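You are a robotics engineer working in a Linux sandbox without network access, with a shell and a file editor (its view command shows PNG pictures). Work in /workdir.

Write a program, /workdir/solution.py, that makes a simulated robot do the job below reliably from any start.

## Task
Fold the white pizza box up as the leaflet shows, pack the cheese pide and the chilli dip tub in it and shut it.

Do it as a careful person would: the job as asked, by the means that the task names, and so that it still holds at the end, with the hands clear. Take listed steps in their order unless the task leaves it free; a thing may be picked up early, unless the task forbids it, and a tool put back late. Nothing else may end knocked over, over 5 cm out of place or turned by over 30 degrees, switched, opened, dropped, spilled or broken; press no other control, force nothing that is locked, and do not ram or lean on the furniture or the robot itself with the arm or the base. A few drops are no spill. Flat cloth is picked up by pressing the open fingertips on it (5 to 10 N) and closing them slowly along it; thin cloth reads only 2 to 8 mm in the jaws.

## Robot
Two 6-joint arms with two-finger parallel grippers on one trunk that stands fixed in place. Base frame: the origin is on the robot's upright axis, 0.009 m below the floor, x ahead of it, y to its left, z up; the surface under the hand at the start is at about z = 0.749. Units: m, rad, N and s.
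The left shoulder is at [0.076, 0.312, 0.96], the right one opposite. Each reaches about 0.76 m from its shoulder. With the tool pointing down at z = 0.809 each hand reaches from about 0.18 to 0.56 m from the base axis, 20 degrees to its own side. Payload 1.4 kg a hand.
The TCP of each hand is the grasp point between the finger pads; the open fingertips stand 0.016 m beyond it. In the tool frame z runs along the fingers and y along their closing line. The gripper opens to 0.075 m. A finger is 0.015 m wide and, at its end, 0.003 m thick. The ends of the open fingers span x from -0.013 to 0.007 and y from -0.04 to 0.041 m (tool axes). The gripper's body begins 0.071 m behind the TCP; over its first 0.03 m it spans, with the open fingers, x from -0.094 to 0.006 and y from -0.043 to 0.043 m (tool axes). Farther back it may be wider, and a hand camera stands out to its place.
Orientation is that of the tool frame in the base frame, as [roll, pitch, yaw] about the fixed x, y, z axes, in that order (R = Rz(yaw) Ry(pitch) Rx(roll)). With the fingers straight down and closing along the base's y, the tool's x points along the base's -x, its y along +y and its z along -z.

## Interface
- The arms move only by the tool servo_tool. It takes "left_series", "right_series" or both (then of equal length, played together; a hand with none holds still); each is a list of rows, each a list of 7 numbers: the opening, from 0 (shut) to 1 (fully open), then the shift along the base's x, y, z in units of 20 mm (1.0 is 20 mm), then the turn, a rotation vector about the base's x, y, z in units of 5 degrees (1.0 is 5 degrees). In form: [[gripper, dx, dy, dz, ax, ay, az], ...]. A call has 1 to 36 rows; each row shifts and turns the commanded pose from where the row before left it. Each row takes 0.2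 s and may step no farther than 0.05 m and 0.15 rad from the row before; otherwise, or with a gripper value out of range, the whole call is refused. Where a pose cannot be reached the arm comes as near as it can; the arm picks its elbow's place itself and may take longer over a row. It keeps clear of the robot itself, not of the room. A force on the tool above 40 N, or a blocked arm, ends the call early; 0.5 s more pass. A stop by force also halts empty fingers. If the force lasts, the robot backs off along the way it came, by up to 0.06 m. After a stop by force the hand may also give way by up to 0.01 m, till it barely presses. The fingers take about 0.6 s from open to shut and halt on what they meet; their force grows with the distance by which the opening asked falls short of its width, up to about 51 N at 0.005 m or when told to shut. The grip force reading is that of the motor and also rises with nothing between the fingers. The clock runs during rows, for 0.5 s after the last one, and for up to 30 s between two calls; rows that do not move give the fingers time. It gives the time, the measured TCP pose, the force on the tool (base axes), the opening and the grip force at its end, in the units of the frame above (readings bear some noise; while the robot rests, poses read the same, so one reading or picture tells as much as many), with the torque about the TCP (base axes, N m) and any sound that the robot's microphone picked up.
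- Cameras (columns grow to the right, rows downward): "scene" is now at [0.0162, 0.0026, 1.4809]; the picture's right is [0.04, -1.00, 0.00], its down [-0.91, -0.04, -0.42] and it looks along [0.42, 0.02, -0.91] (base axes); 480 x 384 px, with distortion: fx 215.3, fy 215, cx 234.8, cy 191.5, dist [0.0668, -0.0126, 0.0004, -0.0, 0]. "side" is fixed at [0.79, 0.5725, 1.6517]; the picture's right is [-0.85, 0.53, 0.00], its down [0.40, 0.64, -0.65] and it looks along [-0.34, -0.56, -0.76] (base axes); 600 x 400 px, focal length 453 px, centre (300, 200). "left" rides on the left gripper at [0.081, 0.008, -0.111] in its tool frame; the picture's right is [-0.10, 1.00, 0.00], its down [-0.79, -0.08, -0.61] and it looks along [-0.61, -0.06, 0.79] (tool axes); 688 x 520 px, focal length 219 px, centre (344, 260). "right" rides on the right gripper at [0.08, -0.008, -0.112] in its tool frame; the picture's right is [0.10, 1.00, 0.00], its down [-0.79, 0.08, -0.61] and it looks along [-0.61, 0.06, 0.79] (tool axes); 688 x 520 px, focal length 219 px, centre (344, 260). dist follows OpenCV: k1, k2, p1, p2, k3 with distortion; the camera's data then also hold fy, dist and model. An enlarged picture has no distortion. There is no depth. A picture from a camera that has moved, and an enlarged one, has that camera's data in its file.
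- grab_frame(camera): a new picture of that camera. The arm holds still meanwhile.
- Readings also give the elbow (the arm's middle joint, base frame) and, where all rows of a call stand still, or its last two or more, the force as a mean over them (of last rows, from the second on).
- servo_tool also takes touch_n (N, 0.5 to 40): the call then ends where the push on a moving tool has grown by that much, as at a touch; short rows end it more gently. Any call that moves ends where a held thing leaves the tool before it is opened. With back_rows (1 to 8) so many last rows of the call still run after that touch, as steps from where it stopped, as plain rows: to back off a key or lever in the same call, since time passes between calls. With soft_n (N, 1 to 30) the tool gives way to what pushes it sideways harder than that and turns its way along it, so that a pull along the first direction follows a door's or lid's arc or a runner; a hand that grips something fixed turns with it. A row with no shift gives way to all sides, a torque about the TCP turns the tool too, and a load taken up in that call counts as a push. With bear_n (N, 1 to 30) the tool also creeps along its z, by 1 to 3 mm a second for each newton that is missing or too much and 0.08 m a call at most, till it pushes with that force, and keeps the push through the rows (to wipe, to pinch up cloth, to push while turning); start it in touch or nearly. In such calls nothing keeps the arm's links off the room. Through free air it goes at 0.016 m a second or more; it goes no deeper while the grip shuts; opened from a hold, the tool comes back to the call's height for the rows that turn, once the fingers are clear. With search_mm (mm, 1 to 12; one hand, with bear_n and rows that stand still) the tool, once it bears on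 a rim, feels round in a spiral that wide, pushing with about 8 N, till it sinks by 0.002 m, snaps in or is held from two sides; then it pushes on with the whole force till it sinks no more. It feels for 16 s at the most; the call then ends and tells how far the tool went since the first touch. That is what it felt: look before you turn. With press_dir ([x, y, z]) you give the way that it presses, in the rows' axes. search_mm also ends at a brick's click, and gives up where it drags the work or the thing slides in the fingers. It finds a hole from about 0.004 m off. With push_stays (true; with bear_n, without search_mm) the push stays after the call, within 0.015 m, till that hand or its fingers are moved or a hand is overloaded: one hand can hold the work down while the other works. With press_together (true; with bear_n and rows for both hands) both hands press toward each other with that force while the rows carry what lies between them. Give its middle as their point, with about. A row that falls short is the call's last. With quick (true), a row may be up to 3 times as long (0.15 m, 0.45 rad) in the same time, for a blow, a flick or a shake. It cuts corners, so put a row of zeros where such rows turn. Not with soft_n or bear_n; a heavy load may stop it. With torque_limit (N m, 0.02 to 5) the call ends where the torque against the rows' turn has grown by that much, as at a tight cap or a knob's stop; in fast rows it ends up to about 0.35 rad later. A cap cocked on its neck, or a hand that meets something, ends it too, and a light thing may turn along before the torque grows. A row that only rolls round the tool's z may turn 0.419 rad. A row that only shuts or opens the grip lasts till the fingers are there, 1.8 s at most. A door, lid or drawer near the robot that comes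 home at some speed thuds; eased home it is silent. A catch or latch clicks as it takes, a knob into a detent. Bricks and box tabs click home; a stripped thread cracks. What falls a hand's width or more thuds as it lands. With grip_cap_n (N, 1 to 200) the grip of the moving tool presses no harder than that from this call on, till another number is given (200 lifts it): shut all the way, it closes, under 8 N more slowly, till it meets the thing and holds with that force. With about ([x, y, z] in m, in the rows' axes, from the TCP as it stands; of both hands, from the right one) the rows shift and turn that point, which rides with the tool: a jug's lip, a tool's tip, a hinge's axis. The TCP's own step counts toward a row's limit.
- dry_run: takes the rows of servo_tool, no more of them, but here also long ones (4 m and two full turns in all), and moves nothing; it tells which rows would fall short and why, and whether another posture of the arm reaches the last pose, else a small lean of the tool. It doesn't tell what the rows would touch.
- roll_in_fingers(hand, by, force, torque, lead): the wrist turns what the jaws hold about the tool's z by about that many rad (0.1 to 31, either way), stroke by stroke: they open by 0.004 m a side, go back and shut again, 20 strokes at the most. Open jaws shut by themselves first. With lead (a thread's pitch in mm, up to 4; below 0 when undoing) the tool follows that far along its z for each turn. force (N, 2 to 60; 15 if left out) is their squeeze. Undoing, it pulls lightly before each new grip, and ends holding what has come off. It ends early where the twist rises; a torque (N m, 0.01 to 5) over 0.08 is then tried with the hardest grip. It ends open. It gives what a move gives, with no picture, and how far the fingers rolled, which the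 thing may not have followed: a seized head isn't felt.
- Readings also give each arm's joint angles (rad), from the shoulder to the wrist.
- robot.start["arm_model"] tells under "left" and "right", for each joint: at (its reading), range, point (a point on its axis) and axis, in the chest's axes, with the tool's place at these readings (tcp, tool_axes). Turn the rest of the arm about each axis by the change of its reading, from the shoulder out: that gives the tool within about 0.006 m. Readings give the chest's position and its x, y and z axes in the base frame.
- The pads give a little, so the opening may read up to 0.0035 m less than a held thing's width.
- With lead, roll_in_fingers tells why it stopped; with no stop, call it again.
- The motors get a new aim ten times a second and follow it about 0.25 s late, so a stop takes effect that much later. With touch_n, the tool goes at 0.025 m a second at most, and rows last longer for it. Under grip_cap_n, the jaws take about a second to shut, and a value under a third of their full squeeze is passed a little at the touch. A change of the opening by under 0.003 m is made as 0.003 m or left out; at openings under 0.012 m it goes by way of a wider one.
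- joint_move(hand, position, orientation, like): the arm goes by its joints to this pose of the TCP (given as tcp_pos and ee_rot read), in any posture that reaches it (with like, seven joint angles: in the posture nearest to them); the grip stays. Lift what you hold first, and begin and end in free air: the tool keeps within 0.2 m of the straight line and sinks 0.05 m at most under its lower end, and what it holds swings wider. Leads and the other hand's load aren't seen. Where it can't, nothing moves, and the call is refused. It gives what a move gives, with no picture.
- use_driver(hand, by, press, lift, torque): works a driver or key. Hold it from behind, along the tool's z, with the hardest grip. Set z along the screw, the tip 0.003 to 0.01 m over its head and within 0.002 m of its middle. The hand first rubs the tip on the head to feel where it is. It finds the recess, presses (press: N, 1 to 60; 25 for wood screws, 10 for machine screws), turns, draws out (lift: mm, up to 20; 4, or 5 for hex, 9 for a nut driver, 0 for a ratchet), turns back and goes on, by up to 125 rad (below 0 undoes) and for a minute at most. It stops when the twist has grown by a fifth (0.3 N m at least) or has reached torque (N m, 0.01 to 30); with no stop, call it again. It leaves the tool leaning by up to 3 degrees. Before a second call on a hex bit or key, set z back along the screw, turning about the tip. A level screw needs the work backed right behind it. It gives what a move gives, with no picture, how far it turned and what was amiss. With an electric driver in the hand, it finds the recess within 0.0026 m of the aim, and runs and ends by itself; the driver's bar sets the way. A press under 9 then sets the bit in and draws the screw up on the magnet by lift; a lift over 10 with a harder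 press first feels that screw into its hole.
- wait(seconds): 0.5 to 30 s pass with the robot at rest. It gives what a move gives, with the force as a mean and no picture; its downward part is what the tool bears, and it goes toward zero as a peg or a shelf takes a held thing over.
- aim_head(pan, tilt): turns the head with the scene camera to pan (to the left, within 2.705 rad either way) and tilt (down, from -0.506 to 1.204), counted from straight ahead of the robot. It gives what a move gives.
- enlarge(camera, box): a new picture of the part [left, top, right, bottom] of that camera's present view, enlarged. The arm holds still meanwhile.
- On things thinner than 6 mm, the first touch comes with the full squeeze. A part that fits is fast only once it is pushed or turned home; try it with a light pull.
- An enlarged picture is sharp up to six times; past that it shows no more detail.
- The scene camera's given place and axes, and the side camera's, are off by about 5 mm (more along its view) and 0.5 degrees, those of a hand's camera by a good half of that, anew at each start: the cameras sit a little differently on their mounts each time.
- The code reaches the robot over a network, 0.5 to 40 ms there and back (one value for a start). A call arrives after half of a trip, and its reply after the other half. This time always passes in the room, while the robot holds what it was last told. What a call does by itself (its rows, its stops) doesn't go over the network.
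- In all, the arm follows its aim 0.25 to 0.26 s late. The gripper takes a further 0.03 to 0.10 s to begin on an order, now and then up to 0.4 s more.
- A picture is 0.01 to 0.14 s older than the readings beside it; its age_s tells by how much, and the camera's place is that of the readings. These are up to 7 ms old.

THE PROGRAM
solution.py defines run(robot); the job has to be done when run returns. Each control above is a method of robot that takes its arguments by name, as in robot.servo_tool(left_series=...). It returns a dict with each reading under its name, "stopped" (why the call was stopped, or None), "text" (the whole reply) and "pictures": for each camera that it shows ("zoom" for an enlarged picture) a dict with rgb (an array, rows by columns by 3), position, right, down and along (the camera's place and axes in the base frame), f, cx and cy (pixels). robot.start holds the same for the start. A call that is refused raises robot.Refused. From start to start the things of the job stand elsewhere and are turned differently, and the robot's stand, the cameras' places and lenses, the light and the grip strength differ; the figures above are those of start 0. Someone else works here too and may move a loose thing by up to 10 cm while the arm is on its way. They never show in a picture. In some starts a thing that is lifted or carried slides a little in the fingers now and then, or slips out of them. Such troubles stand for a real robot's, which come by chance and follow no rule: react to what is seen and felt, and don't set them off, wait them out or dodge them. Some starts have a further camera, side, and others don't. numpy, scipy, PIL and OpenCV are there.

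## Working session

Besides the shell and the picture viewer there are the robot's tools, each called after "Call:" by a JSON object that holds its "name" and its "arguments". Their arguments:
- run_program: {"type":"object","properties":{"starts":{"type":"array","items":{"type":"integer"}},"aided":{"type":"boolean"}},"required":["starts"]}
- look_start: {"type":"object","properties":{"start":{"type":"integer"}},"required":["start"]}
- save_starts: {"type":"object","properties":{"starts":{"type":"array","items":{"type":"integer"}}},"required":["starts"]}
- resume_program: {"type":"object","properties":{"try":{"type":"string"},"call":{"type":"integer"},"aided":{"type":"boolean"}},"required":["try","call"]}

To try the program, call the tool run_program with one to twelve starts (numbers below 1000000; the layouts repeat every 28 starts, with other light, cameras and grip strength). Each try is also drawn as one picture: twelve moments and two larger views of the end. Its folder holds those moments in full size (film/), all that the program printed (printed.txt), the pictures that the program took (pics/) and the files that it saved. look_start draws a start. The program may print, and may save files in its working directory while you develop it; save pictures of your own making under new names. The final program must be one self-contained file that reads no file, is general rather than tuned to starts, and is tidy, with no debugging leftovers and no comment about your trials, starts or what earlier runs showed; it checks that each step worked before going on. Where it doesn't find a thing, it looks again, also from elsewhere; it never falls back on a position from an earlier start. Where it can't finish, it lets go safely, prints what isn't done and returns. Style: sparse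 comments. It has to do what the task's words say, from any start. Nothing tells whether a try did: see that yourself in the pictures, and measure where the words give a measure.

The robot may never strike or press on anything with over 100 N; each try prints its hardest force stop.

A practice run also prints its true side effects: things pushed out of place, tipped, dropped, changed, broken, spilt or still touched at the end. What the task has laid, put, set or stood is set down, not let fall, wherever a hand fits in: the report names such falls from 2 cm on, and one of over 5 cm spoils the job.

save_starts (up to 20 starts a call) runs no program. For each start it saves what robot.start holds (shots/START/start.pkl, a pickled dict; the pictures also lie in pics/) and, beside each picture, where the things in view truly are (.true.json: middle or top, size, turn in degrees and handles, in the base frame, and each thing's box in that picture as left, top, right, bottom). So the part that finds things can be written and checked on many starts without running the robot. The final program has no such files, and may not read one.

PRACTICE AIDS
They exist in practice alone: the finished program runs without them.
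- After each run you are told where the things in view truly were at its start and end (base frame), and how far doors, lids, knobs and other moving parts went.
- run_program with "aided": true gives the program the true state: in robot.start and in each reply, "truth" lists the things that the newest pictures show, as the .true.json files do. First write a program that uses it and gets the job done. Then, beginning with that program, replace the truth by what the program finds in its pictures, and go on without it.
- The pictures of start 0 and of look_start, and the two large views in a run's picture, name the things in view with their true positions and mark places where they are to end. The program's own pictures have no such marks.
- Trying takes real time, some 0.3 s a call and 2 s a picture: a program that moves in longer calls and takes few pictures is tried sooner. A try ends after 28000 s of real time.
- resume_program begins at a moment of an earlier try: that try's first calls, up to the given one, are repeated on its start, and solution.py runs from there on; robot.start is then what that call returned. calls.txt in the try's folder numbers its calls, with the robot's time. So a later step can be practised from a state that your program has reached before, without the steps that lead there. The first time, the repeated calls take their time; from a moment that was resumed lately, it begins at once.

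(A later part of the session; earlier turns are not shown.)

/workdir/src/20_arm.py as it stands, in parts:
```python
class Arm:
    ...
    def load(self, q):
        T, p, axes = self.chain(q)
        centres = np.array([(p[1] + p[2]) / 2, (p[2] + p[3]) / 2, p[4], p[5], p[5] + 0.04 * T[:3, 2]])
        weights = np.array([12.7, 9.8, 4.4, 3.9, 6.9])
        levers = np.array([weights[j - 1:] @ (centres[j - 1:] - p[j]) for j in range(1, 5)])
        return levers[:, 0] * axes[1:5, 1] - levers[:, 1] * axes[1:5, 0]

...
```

View /workdir/start0/pics/000_side.png

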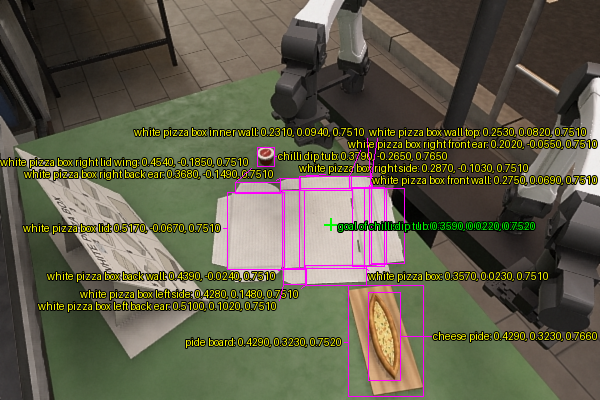

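View /workdir/runs/016_start22/film.png

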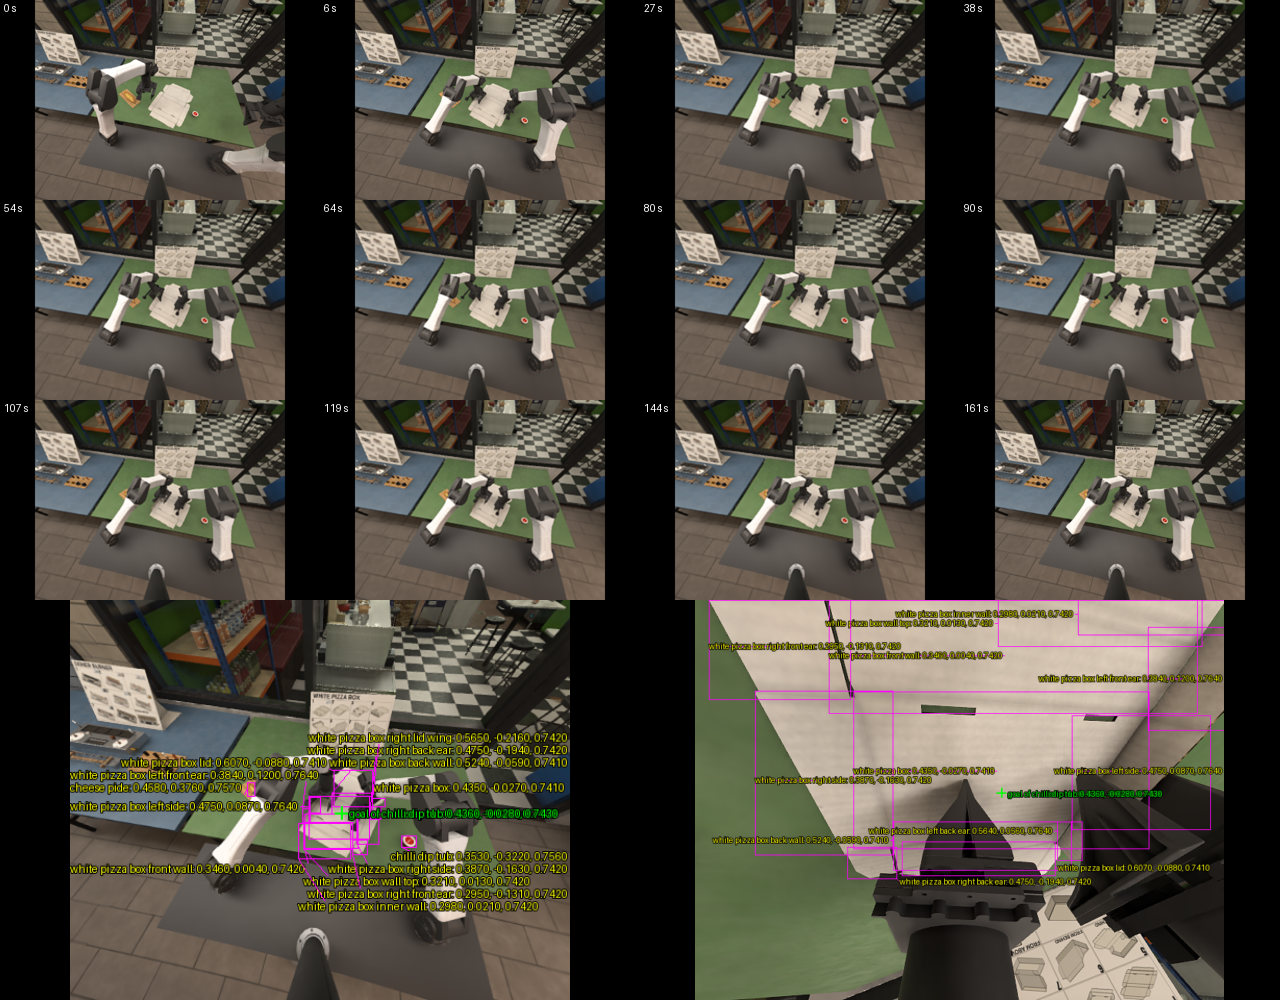

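```bash
cd /workdir && cat runs/016_start22/log.txt | cut -c1-150; ls pics; cat runs/016_start22/printed.txt | head -20
```

```text
 l [-163.4   -8.    -0.6] e [1 2 0] F [-3  3  1] 
 l [-150.8  -14.5   18.1] e [13 -4  2] F [ 1 -4  1] RS=6 LS=1 FW=1 BW=2 RW=2 box [ 1.  0. 13.] -109.0 6
in l [-149.1  -11.4    7.7] e [ 3 -1  2] F [ 0  1 -1] RS=4 LS=1 FW=1 BW=1 RW=2 box [1. 0. 9.] -109.0 4
held l [-152.1  -10.7    5. ] e [ 0 -1 -1] F [ 1 -2 -2] LS=18 RS=1 FW=1 RW=2
s [-154.  -11.    1.] f[-5.6 16.5  1.4] l [-152.8  -10.4    2.2] e [-1  0 -4] F [-3  5 -4] LS=14 RS=1 FW=1 RW=2
push30 [-151.  -10.   13.] f[ 5.4 -5.9  2.9] l [-149.    -9.9   14.7] e [1 0 4] F [-5  1 -3] LS=33 RS=1 FW=1 RW=2
free [-147.   -8.    6.] f[-2.8 18.4 -0.4] l [-145.    -7.4    6.7] e [6 3 3] F [-6  5 -2] LS=27 RS=1 FW=1
push45 [-148.  -10.   20.] f[ 3.8 -7.1  3.6] l [-146.   -10.7   20.9] e [ 0 -1  4] F [-3  9 -4] LS=44 RS=1 FW=1 RW=2
free [-147.   -9.    5.] f[-3.8 14.4 -0.3] l [-146.2   -8.7    5.8] e [5 1 2] F [ 0 -3  0] LS=27 RS=1 FW=1
push60 [-143.  -11.   24.] f[2.9 4.2 2.9] l [-140.8  -10.2   25.1] e [0 0 2] F [-3 -2 -3] LS=55 RS=1 FW=1 RW=2
free [-146.   -7.    6.] f[-1.   2.4 -0.8] l [-146.3   -7.     5.7] e [5 3 2] F [ 0  2 -1] LS=29 RS=1 FW=1
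push75 [-138.   -9.   31.] f[ 4.6 10.9  0.8] l [-135.6   -8.9   30.8] e [-1  1  4] F [-3  6  0] LS=65 RS=1 FW=1 RW=1
free [-147.   -9.    6.] f[-6.8 22.2 -0.7] l [-147.4   -9.2    6. ] e [4 1 1] F [0 2 0] LS=35 RS=1 FW=1
push90 [-127.   -9.   29.] f[ 3.3 -3.5 -0.9] l [-125.    -8.7   28.7] e [ 2  1 -1] F [-3  3  1] LS=80 RS=1 FW=1 RW=1
free [-142.   -8.   15.] f[-4.8 18.4 -0.1] l [-142.1   -8.2   15.3] e [7 2 3] F [0 0 1] LS=47 RS=1 FW=1 RW=1
push105 [-121.   -9.   31.] f[ 3.5  5.6 -2.1] l [-118.    -8.8   30.1] e [1 1 0] F [-4 -2  1] LS=91 RS=1 FW=1 RW=1
free [-139.  -10.   23.] f[-1.7 12.4  0.8] l [-138.8  -10.    23.3] e [6 0 4] F [ 0 -4  0] LS=60 RS=1 FW=1 RW=1
push120 [-113.  -10.   26.] f[ 6.3 11.5 -1.6] l [-110.6   -9.8   25.5] e [ 1  0 -3] F [-4  0  1] LS=107 RS=1 FW=1 RW=1
free [-131.  -10.   23.] f[-0.9 23.4  2.8] l [-131.3   -9.8   23.4] e [ 7  0 -1] F [ 0  2 -1] LS=69 RS=1 FW=1 RW=1
push135 [-104.   -9.   24.] f[ 9.6 28.  -0.9] l [-101.2   -9.6   23.5] e [ 3  0 -1] F [-4  5  2] LS=126 RS=1 FW=1 RW=1
free [-127.  -14.   23.] f[ 0.9 13.9  2.7] l [-126.3  -13.2   23.9] e [ 5 -3 -4] F [ 0 -1  0] LS=79 RS=1 FW=1 RW=1
push150 [-99.  -8.  23.] f[ 3.7  6.1 -5.6] l [-97.4  -8.7  20.8] e [1 1 1] F [-2  4  5] LS=136 RS=1 LF=-2 LB=-2 RW=1
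free [-121.  -18.   21.] f[1.  3.5 2. ] l [-120.   -18.1   21. ] e [ 4 -8 -9] F [-2 -4 -1] LS=91 LF=-1 RS=1 LB=-1 RW=1
w l [-120.   -17.6   21. ] e [ 4 -8 -9] F [-1  1 -1] LS=91 LF=-1 RS=1 LB=-1 RW=1
w l [-120.   -17.6   21. ] e [ 4 -8 -9] F [-2  1 -1] LS=91 LF=-1 RS=1 LB=-1 RW=1
w l [-120.   -17.6   21.1] e [ 4 -8 -9] F [-1  0 -1] LS=91 LF=-1 RS=1 LB=-1 RW=1
w l [-120.   -17.6   21.1] e [ 4 -8 -9] F [-1 -1 -1] LS=91 LF=-1 RS=1 LB=-1 RW=1
a.png
b.png
m0.png
m1.png
```

```bash
cd /workdir && python3 -c "
import numpy as np
np.set_printoptions(precision=2,suppress=True,linewidth=160)
d=np.loadtxt('runs/016_start22/kp.txt');print(np.c_[d[:,:6]*[80,80,80,10,10,10],d[:,6:]][:22])
"; cat tools/fric.py | head -30; cat tools/survey.py; python3 -c "
import pickle;s=pickle.load(open('shots/0/start.pkl','rb'));print(s.keys());print(s['arm_model']['left'])"
```

```text
[[ 1.75  0.54  0.57 -0.1  -0.59  0.13  1.46  0.83  0.99  0.57 -0.61  0.12]
 [-0.06  0.64 -0.82  0.21 -0.32 -0.08 -0.67 -0.33 -1.12 -0.62  0.18 -0.03]
 [ 0.23  0.65 -1.02  0.08 -0.06 -0.03  0.11 -0.19  0.2   0.36 -0.06  0.06]
 [ 0.24  0.45 -0.76  0.12 -0.24 -0.   -0.43 -1.33 -1.09 -0.42 -0.12 -0.07]
 [ 0.5  -0.33 -1.48  0.31 -0.42  0.01  1.37 -0.73  0.62  1.08 -0.58  0.14]
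 [ 1.86 -1.58 -0.1   0.06 -0.72  0.14  2.14 -0.81  0.03  0.5  -0.88  0.18]
 [ 1.24  0.68 -1.36  0.13 -0.52  0.03  3.18  0.07  1.12  1.13 -0.92  0.19]
 [ 1.35 -1.86 -0.07  0.21 -0.42  0.17  2.07 -0.06  2.    2.13 -0.69  0.17]
 [ 0.33  0.56 -1.08  0.11 -0.27 -0.05 -0.33 -0.5  -0.73 -0.46 -0.08  0.02]
 [ 1.47 -1.05 -0.99  0.05 -0.64  0.07  0.99 -1.63 -1.32 -0.4  -0.57  0.13]
 [-0.11  0.41 -0.03  0.   -0.08 -0.02  0.16 -0.2   0.31  0.46 -0.1   0.06]
 [ 1.91  0.32 -1.1  -0.13 -0.65  0.09  2.02  1.13  1.92  1.4  -0.66  0.09]
 [-0.28  1.   -1.7   0.16  0.01 -0.02  0.18  0.12  0.39  0.35  0.01  0.  ]
 [ 1.64 -0.03  0.17 -0.23 -0.6   0.18  1.51  0.87  0.85  0.4  -0.62  0.1 ]
 [-0.57  0.97 -1.41  0.13 -0.01 -0.07 -0.05  0.35  0.06 -0.18  0.15 -0.04]
 [ 1.09  1.15 -0.12 -0.27 -0.82  0.08  1.62  0.12 -0.48 -0.66 -0.74  0.18]
 [-0.18  0.45 -1.07  0.09 -0.08 -0.01 -0.3  -0.43 -0.98 -0.78  0.06 -0.04]
 [ 1.67  1.32 -0.64 -0.26 -0.81  0.18  1.66  0.38  0.04 -0.22 -0.68  0.14]
 [-0.19  0.36 -2.26  0.21 -0.11 -0.09 -0.04  0.07  0.48  0.48  0.01 -0.01]
 [ 1.37  2.24 -1.6  -0.03 -0.8   0.17  2.26  1.36  1.5   0.89 -0.95  0.21]
 [ 0.01 -0.25 -1.53  0.13 -0.07 -0.02 -0.15 -0.33 -0.48 -0.33  0.03 -0.02]
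 [ 0.98  2.98  0.83 -0.15 -0.74  0.15  1.39  2.58  1.81  0.45 -0.69  0.16]]
import pickle
for f in('10_math','20_arm'): exec(open(f'src/{f}.py').read())
np.set_printoptions(precision=1,suppress=True,linewidth=160)
for s in(13,19,22):
    st,c,B,obs=pickle.load(open(f'exp/fit{s}.pkl','rb'))
    for h in HANDS:
        A=Arm(st,h);E=[];Q=[];X=[]
        for _,r,p,cmd,f in [o for o in obs if o[0]==h]:
            T,q=A.read(r);qc=A.solve(frame(cmd[1],cmd[0]),q)[0];E.append(qc-q);Q.append(q);X.append(difference(frame(cmd[1],cmd[0]),T))
        E=np.array(E)[1:]*1000;S=np.sign(np.diff(Q,axis=0));X=np.array(X)*1000
        print(s,h,'lag',np.median(E*S,0),'sd',(E*S).std(0),'xyz',np.median(abs(X),0)[:3],abs(X).max(0)[:3])
import json,glob,pickle,numpy as np
for s in range(28):
    T={}
    for f in glob.glob(f'shots/{s}/pics/*.true.json'):
        for t in json.load(open(f))['things']: T[t['name']]=t
    st=pickle.load(open(f'shots/{s}/start.pkl','rb'))
    def g(n): 
        t=T.get(n); 
        return None if t is None else (t['centre'],t.get('size'),t.get('yaw'))
    print(s,'box',g('white pizza box'),'pide',g('cheese pide'),'tub',g('chilli dip tub'))
    if s==0: print(list(T))
    print('    ',st['left_tcp_pos'],st['right_tcp_pos'],st['chest position'],st['head pan, tilt'],list(st['pictures']),[n for n in T if 'white pizza' not in n])
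dict_keys(['stopped', 'text', 'time_s', 'left_tcp_pos', 'left_ee_rot', 'left_ft_force', 'left_wrist_torque', 'left_finger_gap', 'left_finger_force', 'left_joint angles', 'left_elbow', 'right_tcp_pos', 'right_ee_rot', 'right_ft_force', 'right_wrist_torque', 'right_finger_gap', 'right_finger_force', 'right_joint angles', 'right_elbow', 'chest position', 'chest axes', 'head pan, tilt', 'pictures', 'arm_model'])
{'at': [-0.64472, 0.09285, 0.0, 1.8127, 1.23133, 1.58232, -0.64315], 'range': [[-2.58309, 3.01942], [-1.53589, 2.05949], [0.0, 0.0], [0.03491, 3.05433], [-1.53589, 1.53589], [0.03491, 3.10669], [-2.05949, 2.05949]], 'point': [[0.06, 0.3, -0.0409], [0.076, 0.312, 0.0], [0.076, 0.312, 0.0], [0.0956, 0.3267, 0.2629], [0.2963, 0.4776, 0.239], [0.3281, 0.5016, 0.1652], [0.2964, 0.4783, 0.1297]], 'axis': [[0.0, 0.0, -1.0], [-0.6009, 0.7993, 0.0], [0.0, 0.0, 0.0], [-0.6009, 0.7993, 0.0], [-0.6009, 0.7993, 0.0], [0.7993, 0.6009, 0.0047], [0.0031, -0.012, 0.9999]], 'slides': [False, False, False, False, False, False, False], 'tcp': [0.252, 0.4798, -0.0011], 'tool_axes': [[-1.0, -0.0015, 0.0031], [-0.0014, 0.9999, 0.012], [-0.0031, 0.012, -0.9999]]}
```

```bash
cd /workdir && cat tools/mont.py && python3 tools/mont.py pics/m0.png 2 0.9 runs/016_start22/pics/147_zoom.png runs/016_start22/pics/146_left.png && cat runs/016_start22/pics/147_zoom.json
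```

```text
import sys,numpy as np
from PIL import Image,ImageDraw
# usage: mont.py out cols scale files...
out,cols,scale=sys.argv[1],int(sys.argv[2]),float(sys.argv[3])
ims=[Image.open(f).convert('RGB') for f in sys.argv[4:]]
ims=[i.resize((int(i.width*scale),int(i.height*scale)),Image.LANCZOS) for i in ims]
w=max(i.width for i in ims);h=max(i.height for i in ims)
rows=(len(ims)+cols-1)//cols
M=Image.new('RGB',(w*cols,h*rows))
for k,(i,f) in enumerate(zip(ims,sys.argv[4:])):
    ImageDraw.Draw(i).text((3,3),f.split('/')[-1],fill=(255,255,0))
    M.paste(i,((k%cols)*w,(k//cols)*h))
M.save(out)
{"position": [0.0231, 0.0147, 1.4892], "right": [0.2043, -0.9789, 0.0001], "down": [-0.8283, -0.1729, -0.5329], "along": [0.5217, 0.1087, -0.8462], "f": 1644.0, "cx": 204.8, "cy": 196.6, "age_s": 0.036}
```

View /workdir/pics/m0.png

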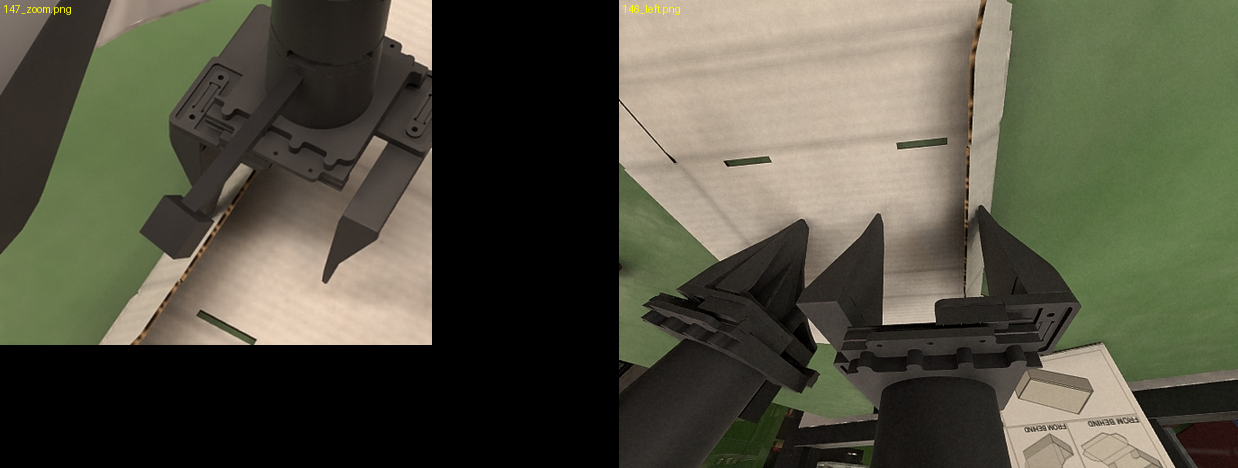

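```bash
cd /workdir && cat > tools/top.py <<'E'
import pickle,json,glob,cv2,numpy as np
def proj(p,P):
    d=P-p['position'];z=d@p['along'];x=d@p['right']/z;y=d@p['down']/z
    if 'dist' in p:
        k=p['dist'];r2=x*x+y*y;s=1+k[0]*r2+k[1]*r2*r2+k[4]*r2**3;x,y=x*s,y*s
    return np.stack([p['cx']+p['f']*x,p['cy']+p.get('fy',p['f'])*y],-1).astype(np.float32)
ims=[]
for s in range(28):
    st=pickle.load(open(f'shots/{s}/start.pkl','rb'));p=st['pictures']['scene'];T={}
    for f in glob.glob(f'shots/{s}/pics/*.true.json'):
        for t in json.load(open(f))['things']: T[t['name']]=t
    z=T['white pizza box']['centre'][2]
    Y,X=np.meshgrid(np.arange(.7,-.7,-.006),np.arange(1,.08,-.006));uv=proj(p,np.stack([X,Y,X*0+z],-1))
    im=cv2.remap(p['rgb'],uv[...,0],uv[...,1],1);cv2.putText(im,str(s),(2,14),0,.5,(255,255,0))
    ims.append(im)
    g=lambda n:(np.round(np.array(T[n]['centre'][:2])*100).astype(int).tolist(),round(T[n].get('yaw',0))) if n in T else None
    print(s,z,'box',*g('white pizza box'),'pide',*(g('cheese pide') or ()),'tub',(g('chilli dip tub') or (0,))[0],'L',np.round(np.array(st['left_tcp_pos'])*100).astype(int),'R',np.round(np.array(st['right_tcp_pos'])*100).astype(int),st['chest position'][2])
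cv2.imwrite('pics/m0.png',np.vstack([np.hstack((ims+[im*0]*2)[i:i+6]) for i in range(0,30,6)])[...,::-1])
E
python3 tools/top.py
```

```text
0 0.751 box [36, 2] -119 pide [43, 32] -116 tub [38, -26] L [25 48 96] R [32 -8 96] 0.96
1 0.746 box [43, 10] -81 pide [32, 42] -149 tub [30, -13] L [25 60 96] R [27 -1 96] 0.9601
2 0.748 box [38, 6] -103 pide [40, 40] -73 tub [46, -19] L [23 50 99] R [27 -5 96] 0.9599
3 0.739 box [44, 12] 86 pide [28, 42] 29 tub [42, -17] L [32 23 95] R [ 30 -40  99] 0.9599
4 0.734 box [30, 2] -102 pide [55, 32] -40 tub [37, -26] L [31 54 95] R [ 27 -45 100] 0.96
5 0.735 box [41, 1] -125 pide [46, 40] -3 tub [31, -24] L [35 18 94] R [26 -8 99] 0.9601
6 0.731 box [37, -3] -71 pide [37, 35] -53 tub [45, -26] L [36 16 94] R [ 33 -53  94] 0.9598
7 0.742 box [40, 4] -94 pide [50, 37] 45 tub [35, -22] L [36 17 95] R [32 -8 95] 0.96
8 0.732 box [44, -10] -117 pide [52, 28] -8 tub [49, -30] L [ 28  43 100] R [ 34 -25  94] 0.9599
9 0.75 box [49, -7] 10 pide [37, 32] 179 tub [51, -36] L [31 11 96] R [ 24 -49  96] 0.9599
10 0.735 box [37, 3] -97 pide [37, 50] 143 tub [41, -22] L [23 50 99] R [27 -4 94] 0.96
11 0.748 box [38, -1] -75 pide [43, 24] 15 tub [25, -24] L [ 26  46 101] R [ 30 -14  98] 0.96
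12 0.735 box [32, 6] -123 pide [36, 36] 1 tub [40, -28] L [35 18 94] R [27 -5 94] 0.96
13 0.735 box [42, 3] -95 pide [44, 34] 36 tub [45, -21] L [36 17 94] R [32 -8 94] 0.96
14 0.736 box [50, 9] 115 pide [47, 42] -165 tub [34, -26] L [ 23  50 101] R [32 -9 95] 0.9599
15 0.735 box [38, -10] -96 pide [40, 29] -130 tub [49, -34] L [32 10 95] R [ 29 -57  95] 0.96
16 0.748 box [38, 7] 105 pide [42, 55] -39 tub [37, -16] L [ 31  24 100] R [ 30 -40  96] 0.9601
17 0.738 box [43, -8] -63 pide [56, 34] -56 tub [55, -31] L [ 28  44 100] R [ 25 -48 100] 0.96
18 0.732 box [41, 12] -95 pide [51, 45] 29 tub [34, -12] L [ 20  52 100] R [ 39 -43  94] 0.9599
19 0.742 box [42, 1] -110 pide [48, 30] -33 tub [44, -30] L [33 53 95] R [ 33 -53  95] 0.9602
20 0.739 box [52, 2] 71 pide [67, 38] 71 tub [52, -30] L [32 54 95] R [ 32 -10  98] 0.9599
21 0.749 box [42, -10] -102 pide [51, 24] 167 tub [37, -32] L [29 43 96] R [ 36 -23  98] 0.96
22 0.741 box [44, -3] -110 pide [46, 38] -125 tub [40, -25] L [36 16 95] R [ 27 -46 101] 0.96
23 0.746 box [40, 7] -77 pide [49, 38] -150 tub [29, -16] L [28 58 96] R [27 -6 96] 0.96
24 0.747 box [44, 0] -113 pide [46, 40] 172 tub [36, -22] L [36 17 96] R [ 31 -14  96] 0.96
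25 0.747 box [47, -11] -96 pide [39, 22] -36 tub [37, -32] L [27  3 96] R [ 32 -24  96] 0.9599
26 0.743 box [44, 4] -67 pide [57, 34] -163 tub [46, -22] L [ 24  48 101] R [33 -7 95] 0.9601
27 0.734 box [43, 15] -81 pide [44, 49] 140 tub [40, -9] L [34 35 97] R [ 39 -41  94] 0.96
```

View /workdir/pics/m0.png

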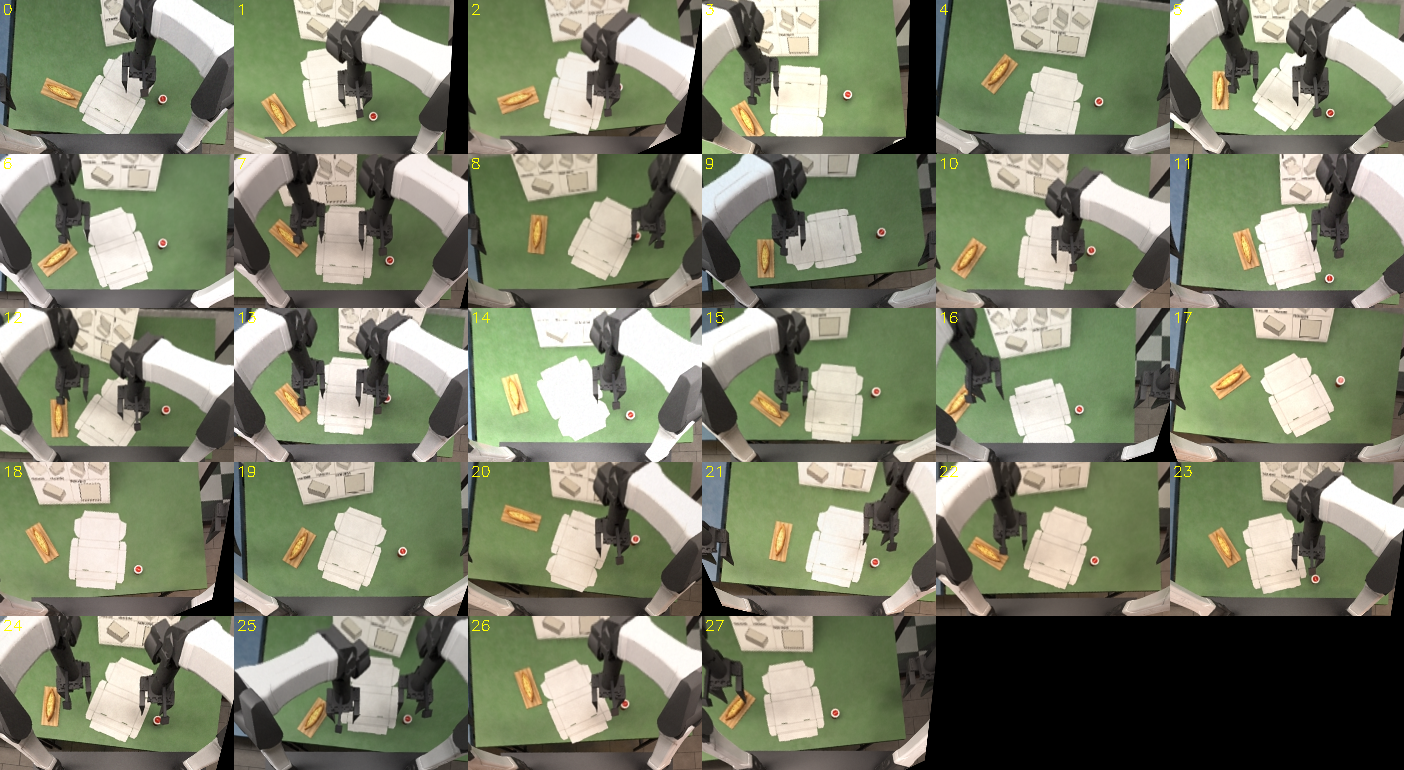

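```bash
cd /workdir && mkdir -p old && cp src/* old/ && python3 - <<'E'
import pickle,numpy as np
np.set_printoptions(precision=4,suppress=True)
n=np.linalg.norm;D=[]
for s in range(28):
    st=pickle.load(open(f'shots/{s}/start.pkl','rb'))
    for h in('left','right'):
        m=st['arm_model'][h];J=[0,1,3,4,5,6];P=np.array(m['point'])[J];A=np.array(m['axis'])[J];q=np.array(m['at'])[J]
        t=np.linalg.lstsq(np.c_[A[4],-A[5]],P[5]-P[4],rcond=None)[0];W=P[4]+t[0]*A[4]
        f=P[3]-P[2];R=np.array(m['tool_axes'])
        D.append([P[0][0],abs(P[0][1]),P[1][2],n((P[1]-P[0])[:2]),n(P[2]-P[1]),n(f),q[1]+q[2]-np.arctan2(n(f[:2]),f[2]),n(W-P[3]),*(R@(W-m['tcp'])),*(np.array(st[h+'_tcp_pos'])-m['tcp']),*np.array(m['range'])[J].ravel()])
D=np.array(D);print(D[::2].mean(0));print(D[1::2].mean(0));print(D.std(0)[:14])
E
python3 - <<'E'
import pickle
d=pickle.load(open('/workdir/runs/008_start13/data.pkl','rb'));print(type(d),len(d));
for x in (d[:3]+d[-2:] if isinstance(d,list) else d.items()): print([type(y).__name__ if not isinstance(y,str) else y for y in x])
E
cat tools/cal1.py | head -30; cat shots/0/pics/000_scene.true.json | cut -c1-1500
```

```text
[ 0.06    0.3     0.      0.02    0.264   0.2522  0.2401  0.074  -0.044
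  0.     -0.1663  0.      0.      0.96   -2.5831  3.0194 -1.5359  2.0595
  0.0349  3.0543 -1.5359  1.5359  0.0349  3.1067 -2.0595  2.0595]
[ 0.06    0.3     0.      0.02    0.264   0.2522  0.2402  0.074  -0.044
 -0.     -0.1663 -0.     -0.      0.96   -2.5831  3.0194 -1.5359  2.0595
  0.0349  3.0543 -1.5359  1.5359  0.0349  3.1067 -2.0595  2.0595]
[0.     0.     0.     0.     0.     0.     0.0002 0.     0.     0.
 0.     0.0002 0.0001 0.0001]
<class 'dict'> 4
['start', 'dict']
['truth', 'dict']
['obs', 'list']
['scene', 'list']
for f in('base0','kin'): exec(open(f'exp/{f}.py').read())
exec(open('exp/base1.py').read().replace("open('log.txt','w')","None"));exec(open('exp/fit0.py').read())
import sys
CEN={'right side':(.144,0),'left side':(-.144,0),'back wall':(0,.094),'front wall':(0,-.094),'wall top':(0,-.12),'lid':(0,.183),'inner wall':(0,-.1453),'lid flap':(0,.2677),'right back ear':(.144,.0935),'left back ear':(-.144,.0935),'right front ear':(.144,-.0968),'left front ear':(-.144,-.0968),'right lid wing':(.1343,.186),'left lid wing':(-.1343,.186)}
def trueframe(T):
    b=T['white pizza box'];A=[(v,T['white pizza box '+k]['centre'][:2]) for k,v in CEN.items() if 'white pizza box '+k in T]
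    a,w=np.array(A).transpose(1,0,2)
    x=least_squares(lambda x:(a@rz(x[2])[:2,:2].T+x[:2]-w).ravel(),[*b['centre'][:2],D(b['yaw'])]).x
    return np.r_[x[:2],(b['centre'][2]-.0015+np.mean(b['foot_top_z'])-.0015)/2],rz(x[2])
if __name__=='__main__':
  for s in(13,19,22):
    d=pickle.load(open(f'runs/008_start{s}/data.pkl','rb'));c,B=trueframe(d['truth']);out=[]
    for i,(h,r,p,cmd) in enumerate(d['obs']):
        f=fitcam(p,c,B)
        if f is None: continue
        if s==13 and i%3==0: print(h,len(f['P']),round(f['res'],2),np.round(f['x'][:3]*1000,1),np.round(np.degrees(f['x'][3:]),2),np.round(f['sd'][:3].max()*1000,1))
        out.append((h,r,{k:v for k,v in p.items() if k!='rgb'},cmd,f))
    pickle.dump((d['start'],c,B,out),open(f'exp/fit{s}.pkl','wb'))
{"time_s": 0.0, "things": [{"name": "white pizza box", "centre": [0.357, 0.023, 0.751], "size": [0.243, 0.143, 0.003], "yaw": -119.0, "tilt": 0, "foot_top_z": [0.749, 0.752], "box": [195, 160, 271, 221]}, {"name": "cheese pide", "centre": [0.429, 0.323, 0.766], "size": [0.19, 0.054, 0.022], "yaw": -116.0, "tilt": 0, "foot_top_z": [0.755, 0.777], "box": [133, 155, 175, 178]}, {"name": "white pizza box inside", "top": [0.359, 0.022, 0.752], "size": [0.216, 0.106], "yaw": -119.0}, {"name": "chilli dip tub", "centre": [0.379, -0.265, 0.765], "size": [0.049, 0.049, 0.032], "yaw": -159.0, "tilt": 0, "foot_top_z": [0.749, 0.781], "box": [304, 177, 320, 191]}, {"name": "white pizza box right side", "centre": [0.287, -0.103, 0.751], "moves": "turns", "axis": [-0.87, 0.49, 0.0], "pivot": [0.298, -0.083, 0.751], "now": 0.0, "shut_open": [90.0, 0.0], "box": [252, 190, 281, 227]}, {"name": "white pizza box right back ear", "centre": [0.368, -0.149, 0.751], "handles": [[0.387, -0.154, 0.751]], "moves": "turns", "axis": [-0.49,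 -0.87, 0.0], "pivot": [0.346, -0.137, 0.751], "now": 0.0, "shut_open": [90.0, 0.0], "box": [271, 179, 285, 195]}, {"name": "white pizza box right front ear", "centre": [0.202, -0.055, 0.751], "handles": [[0.185, -0.041, 0.751]], "moves": "turns", "axis": [0.49, 0.87, 0.0], "pivot": [0.227, -0.07, 0.751], "now": -0.0, "shut_open": [90.0, 0.0], "box": [245, 220, 263, 234]}, {"name": "white pizza box back wall", "centre": [0.439, -0.024, 0.751], "moves": "turns", "axis"
```

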